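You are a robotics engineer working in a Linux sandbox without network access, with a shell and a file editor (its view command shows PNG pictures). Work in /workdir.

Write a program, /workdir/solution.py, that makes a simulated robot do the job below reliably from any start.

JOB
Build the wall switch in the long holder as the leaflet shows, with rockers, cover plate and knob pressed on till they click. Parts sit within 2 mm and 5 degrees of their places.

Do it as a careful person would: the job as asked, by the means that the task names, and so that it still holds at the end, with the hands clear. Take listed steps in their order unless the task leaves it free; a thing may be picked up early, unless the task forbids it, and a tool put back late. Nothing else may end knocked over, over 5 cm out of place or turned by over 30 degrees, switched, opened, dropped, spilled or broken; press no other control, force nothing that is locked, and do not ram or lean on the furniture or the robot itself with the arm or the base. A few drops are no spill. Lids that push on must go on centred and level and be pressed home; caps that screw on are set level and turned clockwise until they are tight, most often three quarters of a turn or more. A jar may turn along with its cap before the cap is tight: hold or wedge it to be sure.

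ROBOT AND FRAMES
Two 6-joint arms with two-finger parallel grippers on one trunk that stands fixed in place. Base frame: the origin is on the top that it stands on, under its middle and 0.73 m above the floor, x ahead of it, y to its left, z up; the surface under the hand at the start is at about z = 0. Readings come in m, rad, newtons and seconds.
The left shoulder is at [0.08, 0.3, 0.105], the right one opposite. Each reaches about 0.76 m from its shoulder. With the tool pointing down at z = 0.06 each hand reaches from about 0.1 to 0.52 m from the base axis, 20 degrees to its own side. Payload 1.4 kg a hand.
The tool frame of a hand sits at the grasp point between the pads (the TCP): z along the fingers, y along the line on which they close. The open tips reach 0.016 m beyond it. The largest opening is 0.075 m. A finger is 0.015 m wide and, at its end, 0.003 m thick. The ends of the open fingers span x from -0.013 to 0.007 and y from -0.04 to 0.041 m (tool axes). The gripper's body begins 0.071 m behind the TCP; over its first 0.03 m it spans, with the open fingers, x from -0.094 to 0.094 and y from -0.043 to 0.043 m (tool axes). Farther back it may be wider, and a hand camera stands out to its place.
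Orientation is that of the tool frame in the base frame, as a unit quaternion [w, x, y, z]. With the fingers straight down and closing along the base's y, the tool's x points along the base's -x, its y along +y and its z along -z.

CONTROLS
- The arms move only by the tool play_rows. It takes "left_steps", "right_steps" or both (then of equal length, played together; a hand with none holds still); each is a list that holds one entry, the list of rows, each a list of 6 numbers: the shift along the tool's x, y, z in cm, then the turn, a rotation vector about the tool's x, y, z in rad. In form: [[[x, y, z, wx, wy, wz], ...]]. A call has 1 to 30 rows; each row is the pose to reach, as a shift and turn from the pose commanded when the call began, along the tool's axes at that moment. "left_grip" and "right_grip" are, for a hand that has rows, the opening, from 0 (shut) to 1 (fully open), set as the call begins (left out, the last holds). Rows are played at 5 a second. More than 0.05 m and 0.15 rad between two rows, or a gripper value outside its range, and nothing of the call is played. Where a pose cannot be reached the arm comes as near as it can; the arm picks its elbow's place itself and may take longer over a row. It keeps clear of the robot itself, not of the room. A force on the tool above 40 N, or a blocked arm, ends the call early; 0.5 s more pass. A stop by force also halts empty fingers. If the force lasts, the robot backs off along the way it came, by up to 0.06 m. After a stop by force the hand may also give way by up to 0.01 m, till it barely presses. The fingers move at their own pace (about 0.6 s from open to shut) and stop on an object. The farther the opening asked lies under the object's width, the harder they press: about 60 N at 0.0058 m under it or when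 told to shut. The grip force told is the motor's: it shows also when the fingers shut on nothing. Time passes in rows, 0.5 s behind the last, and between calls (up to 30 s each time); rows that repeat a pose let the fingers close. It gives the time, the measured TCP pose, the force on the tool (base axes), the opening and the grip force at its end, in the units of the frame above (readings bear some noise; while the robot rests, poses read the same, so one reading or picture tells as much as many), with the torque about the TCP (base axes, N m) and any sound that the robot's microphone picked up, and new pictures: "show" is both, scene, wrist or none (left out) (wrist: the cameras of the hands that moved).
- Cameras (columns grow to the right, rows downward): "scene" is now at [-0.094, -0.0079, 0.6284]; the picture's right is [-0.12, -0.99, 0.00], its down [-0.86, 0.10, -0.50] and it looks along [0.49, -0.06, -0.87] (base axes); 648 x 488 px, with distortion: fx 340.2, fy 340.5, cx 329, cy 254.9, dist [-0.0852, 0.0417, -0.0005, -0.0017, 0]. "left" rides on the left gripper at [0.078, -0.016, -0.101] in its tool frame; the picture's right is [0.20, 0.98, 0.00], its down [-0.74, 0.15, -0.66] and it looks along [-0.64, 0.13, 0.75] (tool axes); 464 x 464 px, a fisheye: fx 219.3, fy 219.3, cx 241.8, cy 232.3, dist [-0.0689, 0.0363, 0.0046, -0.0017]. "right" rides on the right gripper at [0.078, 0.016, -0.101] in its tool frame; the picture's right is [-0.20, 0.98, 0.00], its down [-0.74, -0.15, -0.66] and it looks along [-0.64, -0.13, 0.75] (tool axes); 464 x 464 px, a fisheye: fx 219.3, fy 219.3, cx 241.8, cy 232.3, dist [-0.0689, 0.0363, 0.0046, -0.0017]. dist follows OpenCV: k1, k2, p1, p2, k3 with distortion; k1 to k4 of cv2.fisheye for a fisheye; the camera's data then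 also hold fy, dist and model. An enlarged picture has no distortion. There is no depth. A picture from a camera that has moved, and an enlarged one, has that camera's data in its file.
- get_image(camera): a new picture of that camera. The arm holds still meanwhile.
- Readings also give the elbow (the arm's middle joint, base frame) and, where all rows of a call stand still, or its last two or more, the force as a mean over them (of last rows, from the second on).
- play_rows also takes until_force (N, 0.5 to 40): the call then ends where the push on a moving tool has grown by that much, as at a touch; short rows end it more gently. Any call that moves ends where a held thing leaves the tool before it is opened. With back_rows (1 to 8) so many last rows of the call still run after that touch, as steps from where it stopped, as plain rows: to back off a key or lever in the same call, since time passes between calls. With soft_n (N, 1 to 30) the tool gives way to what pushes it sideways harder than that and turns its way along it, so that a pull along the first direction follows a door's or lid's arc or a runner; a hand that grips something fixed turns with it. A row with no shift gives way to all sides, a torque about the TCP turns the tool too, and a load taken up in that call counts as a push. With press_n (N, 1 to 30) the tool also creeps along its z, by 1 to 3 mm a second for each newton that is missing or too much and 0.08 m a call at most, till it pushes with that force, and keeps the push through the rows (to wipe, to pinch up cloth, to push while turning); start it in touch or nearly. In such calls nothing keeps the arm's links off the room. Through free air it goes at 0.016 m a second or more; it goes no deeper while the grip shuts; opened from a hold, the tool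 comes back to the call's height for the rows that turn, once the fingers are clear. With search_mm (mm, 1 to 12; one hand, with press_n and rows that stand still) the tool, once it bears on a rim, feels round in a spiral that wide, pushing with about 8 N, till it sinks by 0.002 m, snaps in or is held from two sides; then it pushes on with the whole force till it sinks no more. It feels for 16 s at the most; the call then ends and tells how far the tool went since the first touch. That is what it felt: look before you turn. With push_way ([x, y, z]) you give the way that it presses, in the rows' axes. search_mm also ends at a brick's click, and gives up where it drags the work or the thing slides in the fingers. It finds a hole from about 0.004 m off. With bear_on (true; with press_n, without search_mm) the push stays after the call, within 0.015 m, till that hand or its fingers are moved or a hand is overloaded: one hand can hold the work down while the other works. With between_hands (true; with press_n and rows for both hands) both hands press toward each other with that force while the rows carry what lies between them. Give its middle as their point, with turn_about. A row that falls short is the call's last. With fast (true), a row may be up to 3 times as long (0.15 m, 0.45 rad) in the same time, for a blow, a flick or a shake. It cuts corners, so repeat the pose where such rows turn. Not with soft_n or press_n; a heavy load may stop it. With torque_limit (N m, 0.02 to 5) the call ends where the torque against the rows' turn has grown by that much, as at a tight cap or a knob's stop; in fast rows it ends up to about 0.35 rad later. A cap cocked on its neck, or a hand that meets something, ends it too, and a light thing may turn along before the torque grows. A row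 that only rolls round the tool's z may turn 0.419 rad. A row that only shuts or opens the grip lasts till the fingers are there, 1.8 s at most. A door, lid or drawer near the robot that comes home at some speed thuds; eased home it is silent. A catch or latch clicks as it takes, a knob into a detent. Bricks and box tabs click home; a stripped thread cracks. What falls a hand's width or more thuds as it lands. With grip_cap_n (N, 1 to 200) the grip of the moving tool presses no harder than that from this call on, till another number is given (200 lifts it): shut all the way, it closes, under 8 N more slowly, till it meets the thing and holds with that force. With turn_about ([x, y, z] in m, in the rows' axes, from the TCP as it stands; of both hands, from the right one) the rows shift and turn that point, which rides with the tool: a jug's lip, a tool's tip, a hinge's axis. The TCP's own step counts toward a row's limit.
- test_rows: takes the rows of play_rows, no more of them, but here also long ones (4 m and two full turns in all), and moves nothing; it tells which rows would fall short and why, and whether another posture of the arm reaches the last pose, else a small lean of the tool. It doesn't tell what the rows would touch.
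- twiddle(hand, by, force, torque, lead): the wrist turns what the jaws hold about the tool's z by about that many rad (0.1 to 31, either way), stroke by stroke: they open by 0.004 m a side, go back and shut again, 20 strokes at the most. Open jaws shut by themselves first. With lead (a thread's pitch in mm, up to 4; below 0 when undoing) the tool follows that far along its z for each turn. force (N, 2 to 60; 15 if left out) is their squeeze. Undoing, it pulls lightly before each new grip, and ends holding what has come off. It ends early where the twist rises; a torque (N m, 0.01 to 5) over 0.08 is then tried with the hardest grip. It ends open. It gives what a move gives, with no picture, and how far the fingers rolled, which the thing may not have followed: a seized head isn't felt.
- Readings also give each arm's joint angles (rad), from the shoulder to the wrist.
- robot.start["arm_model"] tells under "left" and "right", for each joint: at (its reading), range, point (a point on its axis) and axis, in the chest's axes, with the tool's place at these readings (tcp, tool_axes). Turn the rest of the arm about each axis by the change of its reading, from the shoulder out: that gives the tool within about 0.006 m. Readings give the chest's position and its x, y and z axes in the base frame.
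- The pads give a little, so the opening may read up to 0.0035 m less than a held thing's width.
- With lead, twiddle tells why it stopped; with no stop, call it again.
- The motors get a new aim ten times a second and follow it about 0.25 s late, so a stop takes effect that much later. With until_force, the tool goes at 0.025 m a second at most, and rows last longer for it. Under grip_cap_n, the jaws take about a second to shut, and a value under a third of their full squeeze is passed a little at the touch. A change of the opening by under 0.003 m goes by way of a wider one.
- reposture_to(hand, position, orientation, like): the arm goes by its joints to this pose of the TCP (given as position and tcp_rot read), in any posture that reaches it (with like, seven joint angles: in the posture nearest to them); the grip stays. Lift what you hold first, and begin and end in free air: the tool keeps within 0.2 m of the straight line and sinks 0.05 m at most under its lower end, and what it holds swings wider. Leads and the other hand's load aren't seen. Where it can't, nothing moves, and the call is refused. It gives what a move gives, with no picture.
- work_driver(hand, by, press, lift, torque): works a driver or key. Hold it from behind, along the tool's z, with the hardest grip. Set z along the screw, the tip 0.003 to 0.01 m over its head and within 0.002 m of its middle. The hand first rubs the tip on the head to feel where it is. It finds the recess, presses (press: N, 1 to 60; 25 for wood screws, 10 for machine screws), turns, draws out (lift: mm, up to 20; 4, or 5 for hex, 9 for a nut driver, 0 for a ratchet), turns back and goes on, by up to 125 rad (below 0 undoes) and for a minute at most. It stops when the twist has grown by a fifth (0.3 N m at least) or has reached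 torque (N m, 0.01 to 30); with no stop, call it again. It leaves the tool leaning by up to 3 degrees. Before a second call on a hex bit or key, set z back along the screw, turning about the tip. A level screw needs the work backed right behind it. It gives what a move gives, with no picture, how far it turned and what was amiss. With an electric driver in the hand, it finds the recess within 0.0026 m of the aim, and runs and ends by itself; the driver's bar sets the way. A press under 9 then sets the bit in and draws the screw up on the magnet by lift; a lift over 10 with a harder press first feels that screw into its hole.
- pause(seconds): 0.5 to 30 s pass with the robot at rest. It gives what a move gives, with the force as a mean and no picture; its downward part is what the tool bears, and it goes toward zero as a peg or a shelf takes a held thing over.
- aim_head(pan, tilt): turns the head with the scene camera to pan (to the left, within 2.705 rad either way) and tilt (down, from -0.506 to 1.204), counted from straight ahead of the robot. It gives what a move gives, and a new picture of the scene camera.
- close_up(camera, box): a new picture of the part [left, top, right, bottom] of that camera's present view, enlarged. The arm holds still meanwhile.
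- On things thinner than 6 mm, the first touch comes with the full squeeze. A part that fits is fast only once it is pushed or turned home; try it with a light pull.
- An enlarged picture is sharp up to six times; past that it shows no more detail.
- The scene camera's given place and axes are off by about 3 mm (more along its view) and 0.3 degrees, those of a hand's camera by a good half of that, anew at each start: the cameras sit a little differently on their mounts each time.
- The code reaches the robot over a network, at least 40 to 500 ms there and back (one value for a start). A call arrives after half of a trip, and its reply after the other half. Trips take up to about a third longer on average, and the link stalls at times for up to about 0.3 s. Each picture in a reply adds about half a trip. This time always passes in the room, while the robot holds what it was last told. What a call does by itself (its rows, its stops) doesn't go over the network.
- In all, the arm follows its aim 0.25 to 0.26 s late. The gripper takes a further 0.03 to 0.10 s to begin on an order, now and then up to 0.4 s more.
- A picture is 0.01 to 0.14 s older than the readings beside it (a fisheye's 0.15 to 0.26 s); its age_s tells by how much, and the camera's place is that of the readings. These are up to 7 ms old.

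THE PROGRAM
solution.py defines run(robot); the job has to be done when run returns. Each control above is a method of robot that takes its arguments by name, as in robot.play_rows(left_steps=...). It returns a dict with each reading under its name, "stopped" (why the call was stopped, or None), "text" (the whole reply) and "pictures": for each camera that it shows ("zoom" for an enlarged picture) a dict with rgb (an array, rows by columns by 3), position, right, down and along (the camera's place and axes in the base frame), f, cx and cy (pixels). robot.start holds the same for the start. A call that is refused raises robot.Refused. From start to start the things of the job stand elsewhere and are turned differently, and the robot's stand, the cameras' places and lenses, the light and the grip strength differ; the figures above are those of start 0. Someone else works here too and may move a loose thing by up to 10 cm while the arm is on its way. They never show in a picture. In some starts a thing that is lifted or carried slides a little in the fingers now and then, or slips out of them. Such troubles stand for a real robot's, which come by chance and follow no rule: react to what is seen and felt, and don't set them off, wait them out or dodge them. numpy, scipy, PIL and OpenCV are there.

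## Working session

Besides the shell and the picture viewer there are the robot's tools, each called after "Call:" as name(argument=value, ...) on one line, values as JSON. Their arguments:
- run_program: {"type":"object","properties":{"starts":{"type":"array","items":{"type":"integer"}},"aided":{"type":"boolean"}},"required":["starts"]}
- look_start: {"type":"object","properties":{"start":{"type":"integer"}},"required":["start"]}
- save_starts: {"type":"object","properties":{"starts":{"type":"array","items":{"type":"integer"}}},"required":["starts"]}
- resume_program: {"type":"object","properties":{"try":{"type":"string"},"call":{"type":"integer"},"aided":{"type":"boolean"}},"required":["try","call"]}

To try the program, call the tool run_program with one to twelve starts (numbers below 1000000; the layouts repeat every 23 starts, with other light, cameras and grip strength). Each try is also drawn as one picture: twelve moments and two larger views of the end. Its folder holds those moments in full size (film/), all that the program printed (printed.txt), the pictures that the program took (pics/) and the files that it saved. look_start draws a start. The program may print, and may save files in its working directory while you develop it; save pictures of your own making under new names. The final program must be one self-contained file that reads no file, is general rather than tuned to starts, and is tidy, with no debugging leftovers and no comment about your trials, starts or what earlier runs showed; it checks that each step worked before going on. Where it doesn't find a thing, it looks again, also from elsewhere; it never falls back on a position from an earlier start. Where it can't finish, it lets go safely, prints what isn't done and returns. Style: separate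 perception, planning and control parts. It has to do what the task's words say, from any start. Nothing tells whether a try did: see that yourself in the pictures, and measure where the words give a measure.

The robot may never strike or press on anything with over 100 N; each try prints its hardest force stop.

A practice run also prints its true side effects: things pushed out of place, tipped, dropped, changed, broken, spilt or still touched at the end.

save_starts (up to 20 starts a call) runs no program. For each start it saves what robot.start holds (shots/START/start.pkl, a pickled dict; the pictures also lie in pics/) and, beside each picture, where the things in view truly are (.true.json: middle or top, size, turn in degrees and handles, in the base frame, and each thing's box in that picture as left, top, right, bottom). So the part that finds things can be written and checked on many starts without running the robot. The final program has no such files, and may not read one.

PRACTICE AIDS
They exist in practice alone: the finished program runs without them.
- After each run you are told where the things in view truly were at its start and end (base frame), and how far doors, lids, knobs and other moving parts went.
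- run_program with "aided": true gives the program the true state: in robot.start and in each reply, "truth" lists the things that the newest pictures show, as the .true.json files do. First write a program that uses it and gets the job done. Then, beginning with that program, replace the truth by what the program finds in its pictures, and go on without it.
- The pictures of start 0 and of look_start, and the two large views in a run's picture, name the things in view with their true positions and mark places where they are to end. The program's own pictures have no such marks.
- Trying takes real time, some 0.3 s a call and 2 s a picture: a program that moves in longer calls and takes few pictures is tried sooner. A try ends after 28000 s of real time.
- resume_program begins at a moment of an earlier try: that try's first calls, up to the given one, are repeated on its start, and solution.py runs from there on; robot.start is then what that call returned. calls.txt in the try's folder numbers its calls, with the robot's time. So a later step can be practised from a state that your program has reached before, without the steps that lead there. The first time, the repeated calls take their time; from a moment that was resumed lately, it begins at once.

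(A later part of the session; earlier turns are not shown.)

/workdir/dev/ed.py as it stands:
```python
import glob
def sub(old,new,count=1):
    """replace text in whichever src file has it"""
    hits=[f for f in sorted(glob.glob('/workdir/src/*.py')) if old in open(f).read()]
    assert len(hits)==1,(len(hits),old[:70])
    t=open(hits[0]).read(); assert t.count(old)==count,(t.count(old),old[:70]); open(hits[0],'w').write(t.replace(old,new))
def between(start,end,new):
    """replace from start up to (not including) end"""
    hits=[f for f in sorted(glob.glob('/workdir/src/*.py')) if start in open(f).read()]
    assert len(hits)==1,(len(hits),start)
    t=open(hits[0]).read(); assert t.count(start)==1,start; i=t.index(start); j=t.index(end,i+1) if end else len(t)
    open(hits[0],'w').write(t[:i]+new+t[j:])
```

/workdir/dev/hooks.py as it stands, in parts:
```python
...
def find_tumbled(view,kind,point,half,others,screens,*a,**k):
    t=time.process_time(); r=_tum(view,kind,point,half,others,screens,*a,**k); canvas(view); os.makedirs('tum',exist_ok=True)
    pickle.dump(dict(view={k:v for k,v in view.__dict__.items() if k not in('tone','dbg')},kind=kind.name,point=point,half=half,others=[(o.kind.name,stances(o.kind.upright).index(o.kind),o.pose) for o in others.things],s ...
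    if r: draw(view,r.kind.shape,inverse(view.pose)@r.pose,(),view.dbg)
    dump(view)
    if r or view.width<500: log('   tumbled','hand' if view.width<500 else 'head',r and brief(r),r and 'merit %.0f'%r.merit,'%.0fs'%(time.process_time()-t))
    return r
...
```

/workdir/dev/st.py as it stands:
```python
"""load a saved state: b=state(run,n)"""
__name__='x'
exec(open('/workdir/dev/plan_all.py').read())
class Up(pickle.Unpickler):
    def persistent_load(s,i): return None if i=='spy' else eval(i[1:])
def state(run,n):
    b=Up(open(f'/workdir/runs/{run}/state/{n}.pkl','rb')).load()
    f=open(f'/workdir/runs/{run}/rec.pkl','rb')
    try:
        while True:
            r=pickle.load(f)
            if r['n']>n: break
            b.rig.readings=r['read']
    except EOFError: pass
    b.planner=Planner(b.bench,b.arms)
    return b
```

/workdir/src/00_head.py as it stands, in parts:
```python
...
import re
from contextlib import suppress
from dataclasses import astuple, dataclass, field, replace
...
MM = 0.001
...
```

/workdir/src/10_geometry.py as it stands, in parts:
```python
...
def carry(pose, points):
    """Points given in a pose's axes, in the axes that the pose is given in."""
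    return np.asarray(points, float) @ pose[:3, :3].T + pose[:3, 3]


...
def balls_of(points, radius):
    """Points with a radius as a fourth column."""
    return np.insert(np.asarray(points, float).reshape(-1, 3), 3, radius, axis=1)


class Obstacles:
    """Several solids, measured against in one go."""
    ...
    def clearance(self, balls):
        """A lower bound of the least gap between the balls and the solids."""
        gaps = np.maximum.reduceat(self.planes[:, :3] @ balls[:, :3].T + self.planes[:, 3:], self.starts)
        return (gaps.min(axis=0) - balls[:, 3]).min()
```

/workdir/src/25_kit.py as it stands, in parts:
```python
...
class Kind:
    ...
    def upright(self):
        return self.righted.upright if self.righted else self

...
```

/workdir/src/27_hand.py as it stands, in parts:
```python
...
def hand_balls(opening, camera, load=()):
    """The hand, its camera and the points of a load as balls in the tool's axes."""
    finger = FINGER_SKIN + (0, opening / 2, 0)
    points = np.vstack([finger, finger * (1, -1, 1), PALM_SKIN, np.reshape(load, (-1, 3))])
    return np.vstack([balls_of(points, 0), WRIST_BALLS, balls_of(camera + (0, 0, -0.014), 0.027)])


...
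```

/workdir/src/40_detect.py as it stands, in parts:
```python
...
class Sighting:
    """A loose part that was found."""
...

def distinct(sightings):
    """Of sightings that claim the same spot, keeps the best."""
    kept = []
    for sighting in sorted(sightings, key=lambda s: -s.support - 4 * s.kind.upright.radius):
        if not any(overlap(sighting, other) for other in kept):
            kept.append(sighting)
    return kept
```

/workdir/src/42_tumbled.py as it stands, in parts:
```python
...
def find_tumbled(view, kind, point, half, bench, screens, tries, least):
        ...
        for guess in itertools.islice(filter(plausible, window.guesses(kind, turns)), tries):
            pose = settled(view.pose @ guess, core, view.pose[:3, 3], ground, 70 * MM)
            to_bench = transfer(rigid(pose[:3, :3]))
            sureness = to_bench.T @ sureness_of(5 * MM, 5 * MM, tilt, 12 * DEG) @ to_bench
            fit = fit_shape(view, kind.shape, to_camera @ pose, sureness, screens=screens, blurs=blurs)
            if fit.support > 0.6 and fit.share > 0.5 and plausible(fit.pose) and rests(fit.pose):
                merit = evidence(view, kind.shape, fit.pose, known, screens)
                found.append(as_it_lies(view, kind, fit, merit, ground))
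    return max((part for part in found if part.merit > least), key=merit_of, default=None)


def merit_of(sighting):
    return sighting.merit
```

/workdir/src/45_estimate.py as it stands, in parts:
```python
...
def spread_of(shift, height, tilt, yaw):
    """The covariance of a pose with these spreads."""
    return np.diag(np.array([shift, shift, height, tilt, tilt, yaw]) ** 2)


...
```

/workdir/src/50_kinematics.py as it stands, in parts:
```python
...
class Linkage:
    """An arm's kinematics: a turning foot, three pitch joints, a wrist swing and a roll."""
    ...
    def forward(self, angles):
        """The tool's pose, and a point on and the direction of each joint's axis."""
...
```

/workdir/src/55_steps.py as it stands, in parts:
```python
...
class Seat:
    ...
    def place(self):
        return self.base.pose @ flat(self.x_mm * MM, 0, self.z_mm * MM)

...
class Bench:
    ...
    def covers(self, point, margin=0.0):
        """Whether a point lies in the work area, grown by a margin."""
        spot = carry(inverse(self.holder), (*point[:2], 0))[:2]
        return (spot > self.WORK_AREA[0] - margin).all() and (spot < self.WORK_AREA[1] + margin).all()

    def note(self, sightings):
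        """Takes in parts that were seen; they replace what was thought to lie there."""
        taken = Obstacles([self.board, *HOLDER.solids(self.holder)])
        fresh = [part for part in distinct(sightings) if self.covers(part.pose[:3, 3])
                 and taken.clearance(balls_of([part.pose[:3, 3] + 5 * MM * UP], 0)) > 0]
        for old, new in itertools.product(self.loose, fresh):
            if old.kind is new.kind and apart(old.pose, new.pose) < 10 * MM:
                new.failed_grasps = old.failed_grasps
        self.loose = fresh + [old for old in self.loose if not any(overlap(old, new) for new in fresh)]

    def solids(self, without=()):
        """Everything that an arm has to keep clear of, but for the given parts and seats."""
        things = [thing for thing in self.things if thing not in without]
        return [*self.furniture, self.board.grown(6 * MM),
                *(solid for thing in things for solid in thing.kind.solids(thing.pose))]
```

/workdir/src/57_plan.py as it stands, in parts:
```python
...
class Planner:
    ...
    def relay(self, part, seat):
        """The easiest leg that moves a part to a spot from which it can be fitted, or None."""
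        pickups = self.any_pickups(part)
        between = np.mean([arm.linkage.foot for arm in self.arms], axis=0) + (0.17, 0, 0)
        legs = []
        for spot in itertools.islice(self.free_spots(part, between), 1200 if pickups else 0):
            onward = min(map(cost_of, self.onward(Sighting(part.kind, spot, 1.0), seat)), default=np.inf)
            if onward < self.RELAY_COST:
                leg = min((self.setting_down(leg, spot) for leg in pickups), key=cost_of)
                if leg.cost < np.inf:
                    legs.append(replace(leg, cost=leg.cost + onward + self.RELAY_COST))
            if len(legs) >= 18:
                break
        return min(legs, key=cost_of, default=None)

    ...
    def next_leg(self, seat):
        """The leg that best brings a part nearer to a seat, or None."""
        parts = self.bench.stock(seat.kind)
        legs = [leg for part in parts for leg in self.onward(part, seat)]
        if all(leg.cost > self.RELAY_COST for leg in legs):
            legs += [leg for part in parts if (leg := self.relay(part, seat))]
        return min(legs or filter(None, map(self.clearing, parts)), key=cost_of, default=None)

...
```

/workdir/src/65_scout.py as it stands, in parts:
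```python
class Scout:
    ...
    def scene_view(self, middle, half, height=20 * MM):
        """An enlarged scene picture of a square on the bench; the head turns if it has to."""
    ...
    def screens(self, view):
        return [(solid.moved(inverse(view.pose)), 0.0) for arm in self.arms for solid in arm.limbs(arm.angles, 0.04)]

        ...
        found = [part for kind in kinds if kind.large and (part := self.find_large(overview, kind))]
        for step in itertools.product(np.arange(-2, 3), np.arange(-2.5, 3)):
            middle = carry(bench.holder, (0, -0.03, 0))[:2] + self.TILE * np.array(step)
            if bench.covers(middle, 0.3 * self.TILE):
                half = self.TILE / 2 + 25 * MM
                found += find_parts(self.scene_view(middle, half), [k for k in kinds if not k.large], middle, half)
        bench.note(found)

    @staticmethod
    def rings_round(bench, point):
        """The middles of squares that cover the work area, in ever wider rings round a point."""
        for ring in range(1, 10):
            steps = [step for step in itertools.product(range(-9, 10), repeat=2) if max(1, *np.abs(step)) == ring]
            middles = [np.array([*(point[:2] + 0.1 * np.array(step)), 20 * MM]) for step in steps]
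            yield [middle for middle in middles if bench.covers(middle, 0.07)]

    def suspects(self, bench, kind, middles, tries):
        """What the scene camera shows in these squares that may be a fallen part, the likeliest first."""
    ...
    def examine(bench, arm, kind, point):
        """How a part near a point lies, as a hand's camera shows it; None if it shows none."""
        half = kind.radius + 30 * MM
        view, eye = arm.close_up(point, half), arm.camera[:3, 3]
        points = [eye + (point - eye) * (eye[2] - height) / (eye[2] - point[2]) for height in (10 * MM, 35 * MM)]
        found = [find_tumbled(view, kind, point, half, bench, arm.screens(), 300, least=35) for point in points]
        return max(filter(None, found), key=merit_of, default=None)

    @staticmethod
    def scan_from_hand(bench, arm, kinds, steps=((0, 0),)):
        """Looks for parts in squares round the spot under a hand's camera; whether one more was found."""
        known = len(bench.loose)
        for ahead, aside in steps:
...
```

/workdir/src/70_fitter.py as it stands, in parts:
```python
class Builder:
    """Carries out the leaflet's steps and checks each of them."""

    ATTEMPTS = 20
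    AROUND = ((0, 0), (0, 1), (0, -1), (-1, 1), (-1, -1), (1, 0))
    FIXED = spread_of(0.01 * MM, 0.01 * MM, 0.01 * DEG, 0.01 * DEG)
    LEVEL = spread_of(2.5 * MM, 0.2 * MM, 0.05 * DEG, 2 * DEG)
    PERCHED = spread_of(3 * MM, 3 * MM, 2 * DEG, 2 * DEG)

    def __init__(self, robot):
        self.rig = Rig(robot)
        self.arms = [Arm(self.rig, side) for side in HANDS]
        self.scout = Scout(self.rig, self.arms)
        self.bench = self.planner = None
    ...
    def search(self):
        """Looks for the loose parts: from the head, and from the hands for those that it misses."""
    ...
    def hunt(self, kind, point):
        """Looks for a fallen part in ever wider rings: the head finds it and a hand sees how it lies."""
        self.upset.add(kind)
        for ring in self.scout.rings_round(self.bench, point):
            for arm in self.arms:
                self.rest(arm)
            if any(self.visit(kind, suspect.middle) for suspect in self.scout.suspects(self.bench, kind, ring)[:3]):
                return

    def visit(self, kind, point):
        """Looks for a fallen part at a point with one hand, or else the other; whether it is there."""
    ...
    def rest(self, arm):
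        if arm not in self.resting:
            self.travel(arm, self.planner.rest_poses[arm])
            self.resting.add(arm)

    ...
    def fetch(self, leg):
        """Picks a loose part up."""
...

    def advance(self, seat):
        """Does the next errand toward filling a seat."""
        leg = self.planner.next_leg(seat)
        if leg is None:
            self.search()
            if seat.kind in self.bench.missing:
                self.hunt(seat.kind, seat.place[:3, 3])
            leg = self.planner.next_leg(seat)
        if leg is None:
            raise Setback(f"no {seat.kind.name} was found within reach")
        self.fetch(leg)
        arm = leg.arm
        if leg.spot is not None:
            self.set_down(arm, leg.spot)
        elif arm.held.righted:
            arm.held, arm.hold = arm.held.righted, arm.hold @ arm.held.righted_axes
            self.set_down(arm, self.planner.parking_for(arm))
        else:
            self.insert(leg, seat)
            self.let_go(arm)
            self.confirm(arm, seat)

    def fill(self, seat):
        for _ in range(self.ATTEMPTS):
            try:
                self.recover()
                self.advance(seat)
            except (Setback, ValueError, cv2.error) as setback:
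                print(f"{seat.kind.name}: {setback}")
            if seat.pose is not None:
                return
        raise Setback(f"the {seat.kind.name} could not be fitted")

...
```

```bash
cd /workdir; export OMP_NUM_THREADS=1 OPENBLAS_NUM_THREADS=1; grep -c "meet the other arm" runs/0{16,18,2?}_*/calls.log | grep -v ":0"; cat > dev/t31.py <<'E'
exec(open('/workdir/dev/st.py').read())
import ast
b=state('022_start50',107); P=b.planner
seen=[]; ok=[]
for f in sorted(glob.glob('/workdir/runs/0*/calls.log')):
    for l in open(f):
        m=re.search(r"\} (\(\[.*?\]\)) ",l)
        if not m or f[14:17]<'012': continue
        pos,_,op,q=ast.literal_eval(m.group(1)); a=b.arms['right_steps' in l]; q=np.array(q)[Linkage.JOINTS]; bad="meet the robot's body" in l
        if not bad and pos[0]>.2 or any(np.abs(q-s).max()<.05 and bad==x for s,x in seen): continue
        seen.append((q,bad)); tool,pts,_=a.linkage.forward(q); hand=hand_balls(op,a.mount[:3,3]); hand[:,:3]=carry(tool,hand[:,:3]); wide=hand_balls(.075,a.mount[:3,3]); wide[:,:3]=carry(tool,wide[:,:3])
        links=dict(hand=hand,wide=wide,motor=balls_of(pts[4],.045),fore=balls_of(np.linspace(pts[2],pts[3],9),.05)); g={k:[round(1000*Obstacles([s]).clearance(v)) for s in P.stand] for k,v in links.items()}
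        n=re.search(r"'(\d+)x",l).group(1); t=' '.join(f"{k} {min(v)}@{np.argmin(v)}" for k,v in g.items())
        if bad: print(f[14:-10],l.split()[0],a.side,pos,n,re.search(r"can: (rows? [^(]*)",l).group(1)[:22],t)
        else: ok.append((min(map(min,g.values())),f[14:-10],l.split()[0],a.side,pos,t))
for o in sorted(ok)[:22]: print('ok',*o)
E
python dev/t31.py
```

```text
runs/016_start35/calls.log:12
runs/018_start35/calls.log:18
runs/018_start48/calls.log:17
012_start0 93 right [0.1409, -0.2618, 0.0631] 22 row 21  hand 29@4 wide 29@4 motor 124@4 fore 174@2
012_start0 105 right [0.1386, -0.2609, 0.0804] 12 row 5  hand 30@4 wide 29@4 motor 141@4 fore 174@2
014_start30 285 right [0.0705, 0.0273, 0.0555] 7 row 1  hand 3@2 wide -6@2 motor 64@2 fore 99@1
014_start33 104 right [0.0657, -0.438, 0.075] 30 row 25  hand 4@4 wide -7@4 motor 123@4 fore 113@1
014_start33 106 right [0.0672, -0.4417, 0.0453] 10 row 2  hand -5@4 wide -15@4 motor 94@4 fore 120@1
014_start33 107 right [0.0589, -0.4029, 0.0995] 30 row 25  hand 12@4 wide 12@4 motor 150@4 fore 117@1
014_start33 111 right [0.0666, -0.4423, 0.0388] 8 row 1  hand -2@4 wide -14@4 motor 90@4 fore 124@1
014_start33 124 right [0.0718, -0.4408, 0.0458] 9 row 1  hand -6@4 wide -15@4 motor 78@4 fore 147@1
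014_start33 125 right [0.062, -0.4025, 0.1002] 30 row 22  hand 13@4 wide 12@4 motor 138@4 fore 143@1
016_start35 37 right [0.0381, -0.126, 0.1538] 30 row 23  hand 9@1 wide 9@1 motor -9@1 fore 39@1
016_start39 251 left [0.0505, 0.1505, 0.0407] 9 row 1  hand 0@3 wide -6@3 motor 14@1 fore 69@1
016_start39 252 left [0.035, 0.119, 0.1526] 30 row 7  hand 34@1 wide 24@1 motor -27@1 fore 25@1
018_start50 115 right [0.03, -0.1644, 0.0698] 22 row 16  hand 8@4 wide -10@4 motor 44@1 fore 78@1
018_start50 122 left [0.0434, -0.1659, 0.0731] 17 row 11  hand 4@4 wide -7@4 motor 97@2 fore 101@1
018_start50 128 right [0.0367, -0.1681, 0.0615] 30 row 1  hand 2@4 wide -15@4 motor 66@2 fore 102@2
021_start4 117 left [0.0344, -0.1661, 0.0661] 11 row 7  hand 6@4 wide -7@4 motor 85@2 fore 54@1
022_start50 117 left [0.0429, -0.1635, 0.0679] 11 row 6  hand 8@4 wide -6@4 motor 96@2 fore 27@1
ok -20 016_start39 248 left [0.0369, 0.1148, 0.1512] hand 29@1 wide 19@1 motor -20@1 fore 31@1
ok -14 018_start50 125 right [0.039, -0.167, 0.0585] hand 3@4 wide -14@4 motor 66@2 fore 102@2
ok -11 018_start56 107 right [0.0753, -0.441, 0.0268] hand 1@4 wide -11@4 motor 96@4 fore 145@4
ok -9 014_start33 122 right [0.0711, -0.4422, 0.0675] hand 2@4 wide -9@4 motor 100@4 fore 140@1
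ok -8 014_start34 69 right [0.0967, -0.0708, 0.0269] hand -8@2 wide -6@2 motor 42@2 fore 83@1
ok -8 016_start39 99 left [0.1119, -0.0219, 0.0561] hand -3@2 wide -8@2 motor 55@2 fore 71@1
ok -8 018_start50 117 right [0.0315, -0.1622, 0.068] hand 8@4 wide -8@4 motor 16@1 fore 58@1
ok -8 018_start56 105 right [0.0751, -0.4384, 0.0651] hand 7@4 wide -8@4 motor 107@4 fore 159@1
ok -7 014_start30 290 left [0.0931, -0.0008, 0.0233] hand -7@2 wide -6@2 motor 40@2 fore 88@1
ok -7 014_start31 32 right [0.0982, -0.0534, 0.0253] hand -4@2 wide -7@2 motor 39@2 fore 79@1
ok -7 016_start39 101 left [0.1202, -0.0225, 0.028] hand 0@2 wide -7@2 motor 51@2 fore 72@1
ok -7 018_start56 110 right [0.0761, -0.4407, 0.0489] hand 12@4 wide -7@4 motor 96@4 fore 167@1
ok -6 014_start33 109 right [0.0641, -0.4418, 0.0661] hand 7@4 wide -6@4 motor 117@4 fore 119@1
ok -5 016_start39 249 left [0.049, 0.1517, 0.0502] hand 2@3 wide -5@3 motor 14@1 fore 68@1
ok -5 021_start4 128 right [0.0286, -0.1544, 0.0243] hand 12@4 wide -5@4 motor 19@2 fore 85@2
ok -4 018_start50 129 right [0.0154, -0.1584, 0.05] hand 11@4 wide -4@4 motor 11@1 fore 50@1
ok -3 022_start50 127 right [0.0301, -0.1551, 0.0515] hand 17@4 wide -3@4 motor 18@2 fore 88@1
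ok -2 021_start4 126 right [0.0281, -0.1538, 0.0524] hand 17@4 wide -2@4 motor 30@2 fore 97@1
ok -1 014_start30 282 right [0.0748, 0.0245, 0.0707] hand 8@2 wide -1@2 motor 79@2 fore 107@1
ok -1 016_start42 204 left [0.1006, 0.0002, 0.0553] hand 13@2 wide -1@2 motor 74@2 fore 101@1
ok -1 018_start50 131 right [0.0138, -0.1526, 0.0294] hand 11@4 wide -1@4 motor 3@1 fore 42@1
ok -1 018_start53 268 left [0.0882, 0.0051, 0.0243] hand 9@0 wide -1@0 motor 54@4 fore 87@2
```

```bash
cd /workdir; export OMP_NUM_THREADS=1 OPENBLAS_NUM_THREADS=1; python - <<'E'
exec(open('dev/ed.py').read())
between('''    @staticmethod
    def rings_round(''','''    @staticmethod
    def examine(''','''    def suspects(self, bench, kind, point, ring, tries):
        """What may be a fallen part in one ring of squares round a point, the likeliest first."""
        half, found = 50 * MM + kind.radius, []
        for step in itertools.product(range(-ring, ring + 1), repeat=2):
            middle = np.array([*(point[:2] + 0.1 * np.array(step)), 20 * MM])
            if max(1, *np.abs(step)) == ring and bench.covers(middle, 0.07):
                view = self.scene_view(middle, half, 40 * MM)
                found.append(find_tumbled(view, kind, middle, half, bench, self.screens(view), tries, least=22))
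        return distinct(filter(None, found), merit_of)

''')
between('''def distinct(''','''        if not any(overlap''','''def merit_of(sighting):
    return sighting.merit


def distinct(sightings, worth=lambda sighting: sighting.support + 4 * sighting.kind.upright.radius):
    """Of sightings that claim the same spot, keeps the best; the best come first."""
    kept = []
    for sighting in sorted(sightings, key=worth, reverse=True):
''')
sub('''key=merit_of, default=None)


def merit_of(sighting):
    return sighting.merit
''','''key=merit_of, default=None)
''')
sub('''        for ring in self.scout.rings_round(self.bench, point):
            for arm in self.arms:
                self.rest(arm)
            if any(self.visit(kind, suspect.middle) for suspect in self.scout.suspects(self.bench, kind, ring)[:3]):
''','''        for ring, tries in self.HUNT:
            for arm in self.arms:
                self.rest(arm)
            suspects = self.scout.suspects(self.bench, kind, point, ring, tries)
            if any(self.visit(kind, suspect.middle) for suspect in suspects[:2]):
''')
sub('''    FIXED = spread_of(''','''    HUNT = [(1, 150), (2, 150), (1, 1000), *((ring, 100) for ring in range(3, 9))]    # ring, guesses for each square
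    FIXED = spread_of(''')
sub("from contextlib import suppress","from contextlib import contextmanager, suppress")
sub('''    def solids(self, without=()):''','''    @contextmanager
    def lacking(self, part):
        """The bench as if a loose part had been taken away."""
        self.loose.remove(part)
        try:
            yield
        finally:
            self.loose.append(part)

    def solids(self, without=()):''')
sub('''            onward = min(map(cost_of, self.onward(Sighting(part.kind, spot, 1.0), seat)), default=np.inf)
''','''            with self.bench.lacking(part):
                onward = min(map(cost_of, self.onward(Sighting(part.kind, spot, 1.0), seat)), default=np.inf)
''')
between('''    def advance(self, seat):''','''        self.fetch(leg)
        arm = leg.arm''','''    def choose(self, seat):
        """The next leg toward filling a seat; where there is none, it looks for the parts again."""
        for _ in range(2):
            if leg := self.planner.next_leg(seat):
                return leg
            self.search()
            if seat.kind in self.bench.missing:
                self.hunt(seat.kind, seat.place[:3, 3])
        return self.planner.next_leg(seat)

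    def advance(self, leg, seat):
        """Does one errand toward filling a seat."""
''')
sub('''                self.advance(seat)
''','''                if not (leg := self.choose(seat)):
                    break
                self.advance(leg, seat)
''')
E
(time python dev/t28.py '022_start(1|4|5|49|35)/' T) 2>&1 | grep -v " ok " | tail -30
```

```text
Still running in the background as job /tmp/bash_jobs.1000/e6769f730356 (pid 8237).
```

```bash
cat /tmp/bash_jobs.1000/e6769f730356/std*; cd /workdir; python dev/build.py debug; cat dev/build.py
```

```text
145
022_1/228 head contact sl T[([0.304, 0.106, 0.039], 0)] MISS 5s
022_35/458 hand cover plat T[([0.188, -0.105, 0.037], 35)] FALSE [ 0.356 -0.031  0.038] st0 t38 s0.69 m180 16s
022_35/495 hand cover plat T[([0.189, -0.106, 0.038], 31)] FALSE [ 0.376 -0.05   0.04 ] st0 t28 s0.72 m195 17s
022_49/501 head dimmer kno T[([0.318, -0.058, 0.04], 8)] MISS 3s
022_49/643 head dimmer kno T[([0.318, -0.058, 0.04], 8)] MISS 2s
022_49/647 hand dimmer kno T[([0.318, -0.058, 0.04], 8)] MISS 3s

real	12m44.095s
user	25m11.969s
sys	0m1.321s
debug 2317 lines
"""python build.py [final|debug] -> solution.py"""
import glob,sys
parts=[open(f).read().strip('\n') for f in sorted(glob.glob('/workdir/src/*.py'))]
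text='\n\n\n'.join(parts)+'\n'
mode=sys.argv[1] if len(sys.argv)>1 else 'debug'
if mode!='final':
    text+=f'\n\nimport sys; sys.path.insert(0,"/workdir/dev")\nexec(compile(open("/workdir/dev/hooks.py").read(),"hooks.py","exec"))\nOPT={dict(a.split("=",1) for a in sys.argv[2:])!r}\n'
open('/workdir/solution.py','w').write(text); print(mode,text.count('\n'),'lines')
```

```bash
cd /workdir; python - <<'E'
exec(open('dev/ed.py').read())
sub('''    return max((part for part in found if part.merit > least), key=merit_of, default=None)
''','''    return max((part for part in found if part.merit > least * (6 if kind.large else 1)), key=merit_of, default=None)
''')
E
python dev/build.py debug; rm -rf snap/s6; cp -r src snap/s6
```

```text
debug 2317 lines
```

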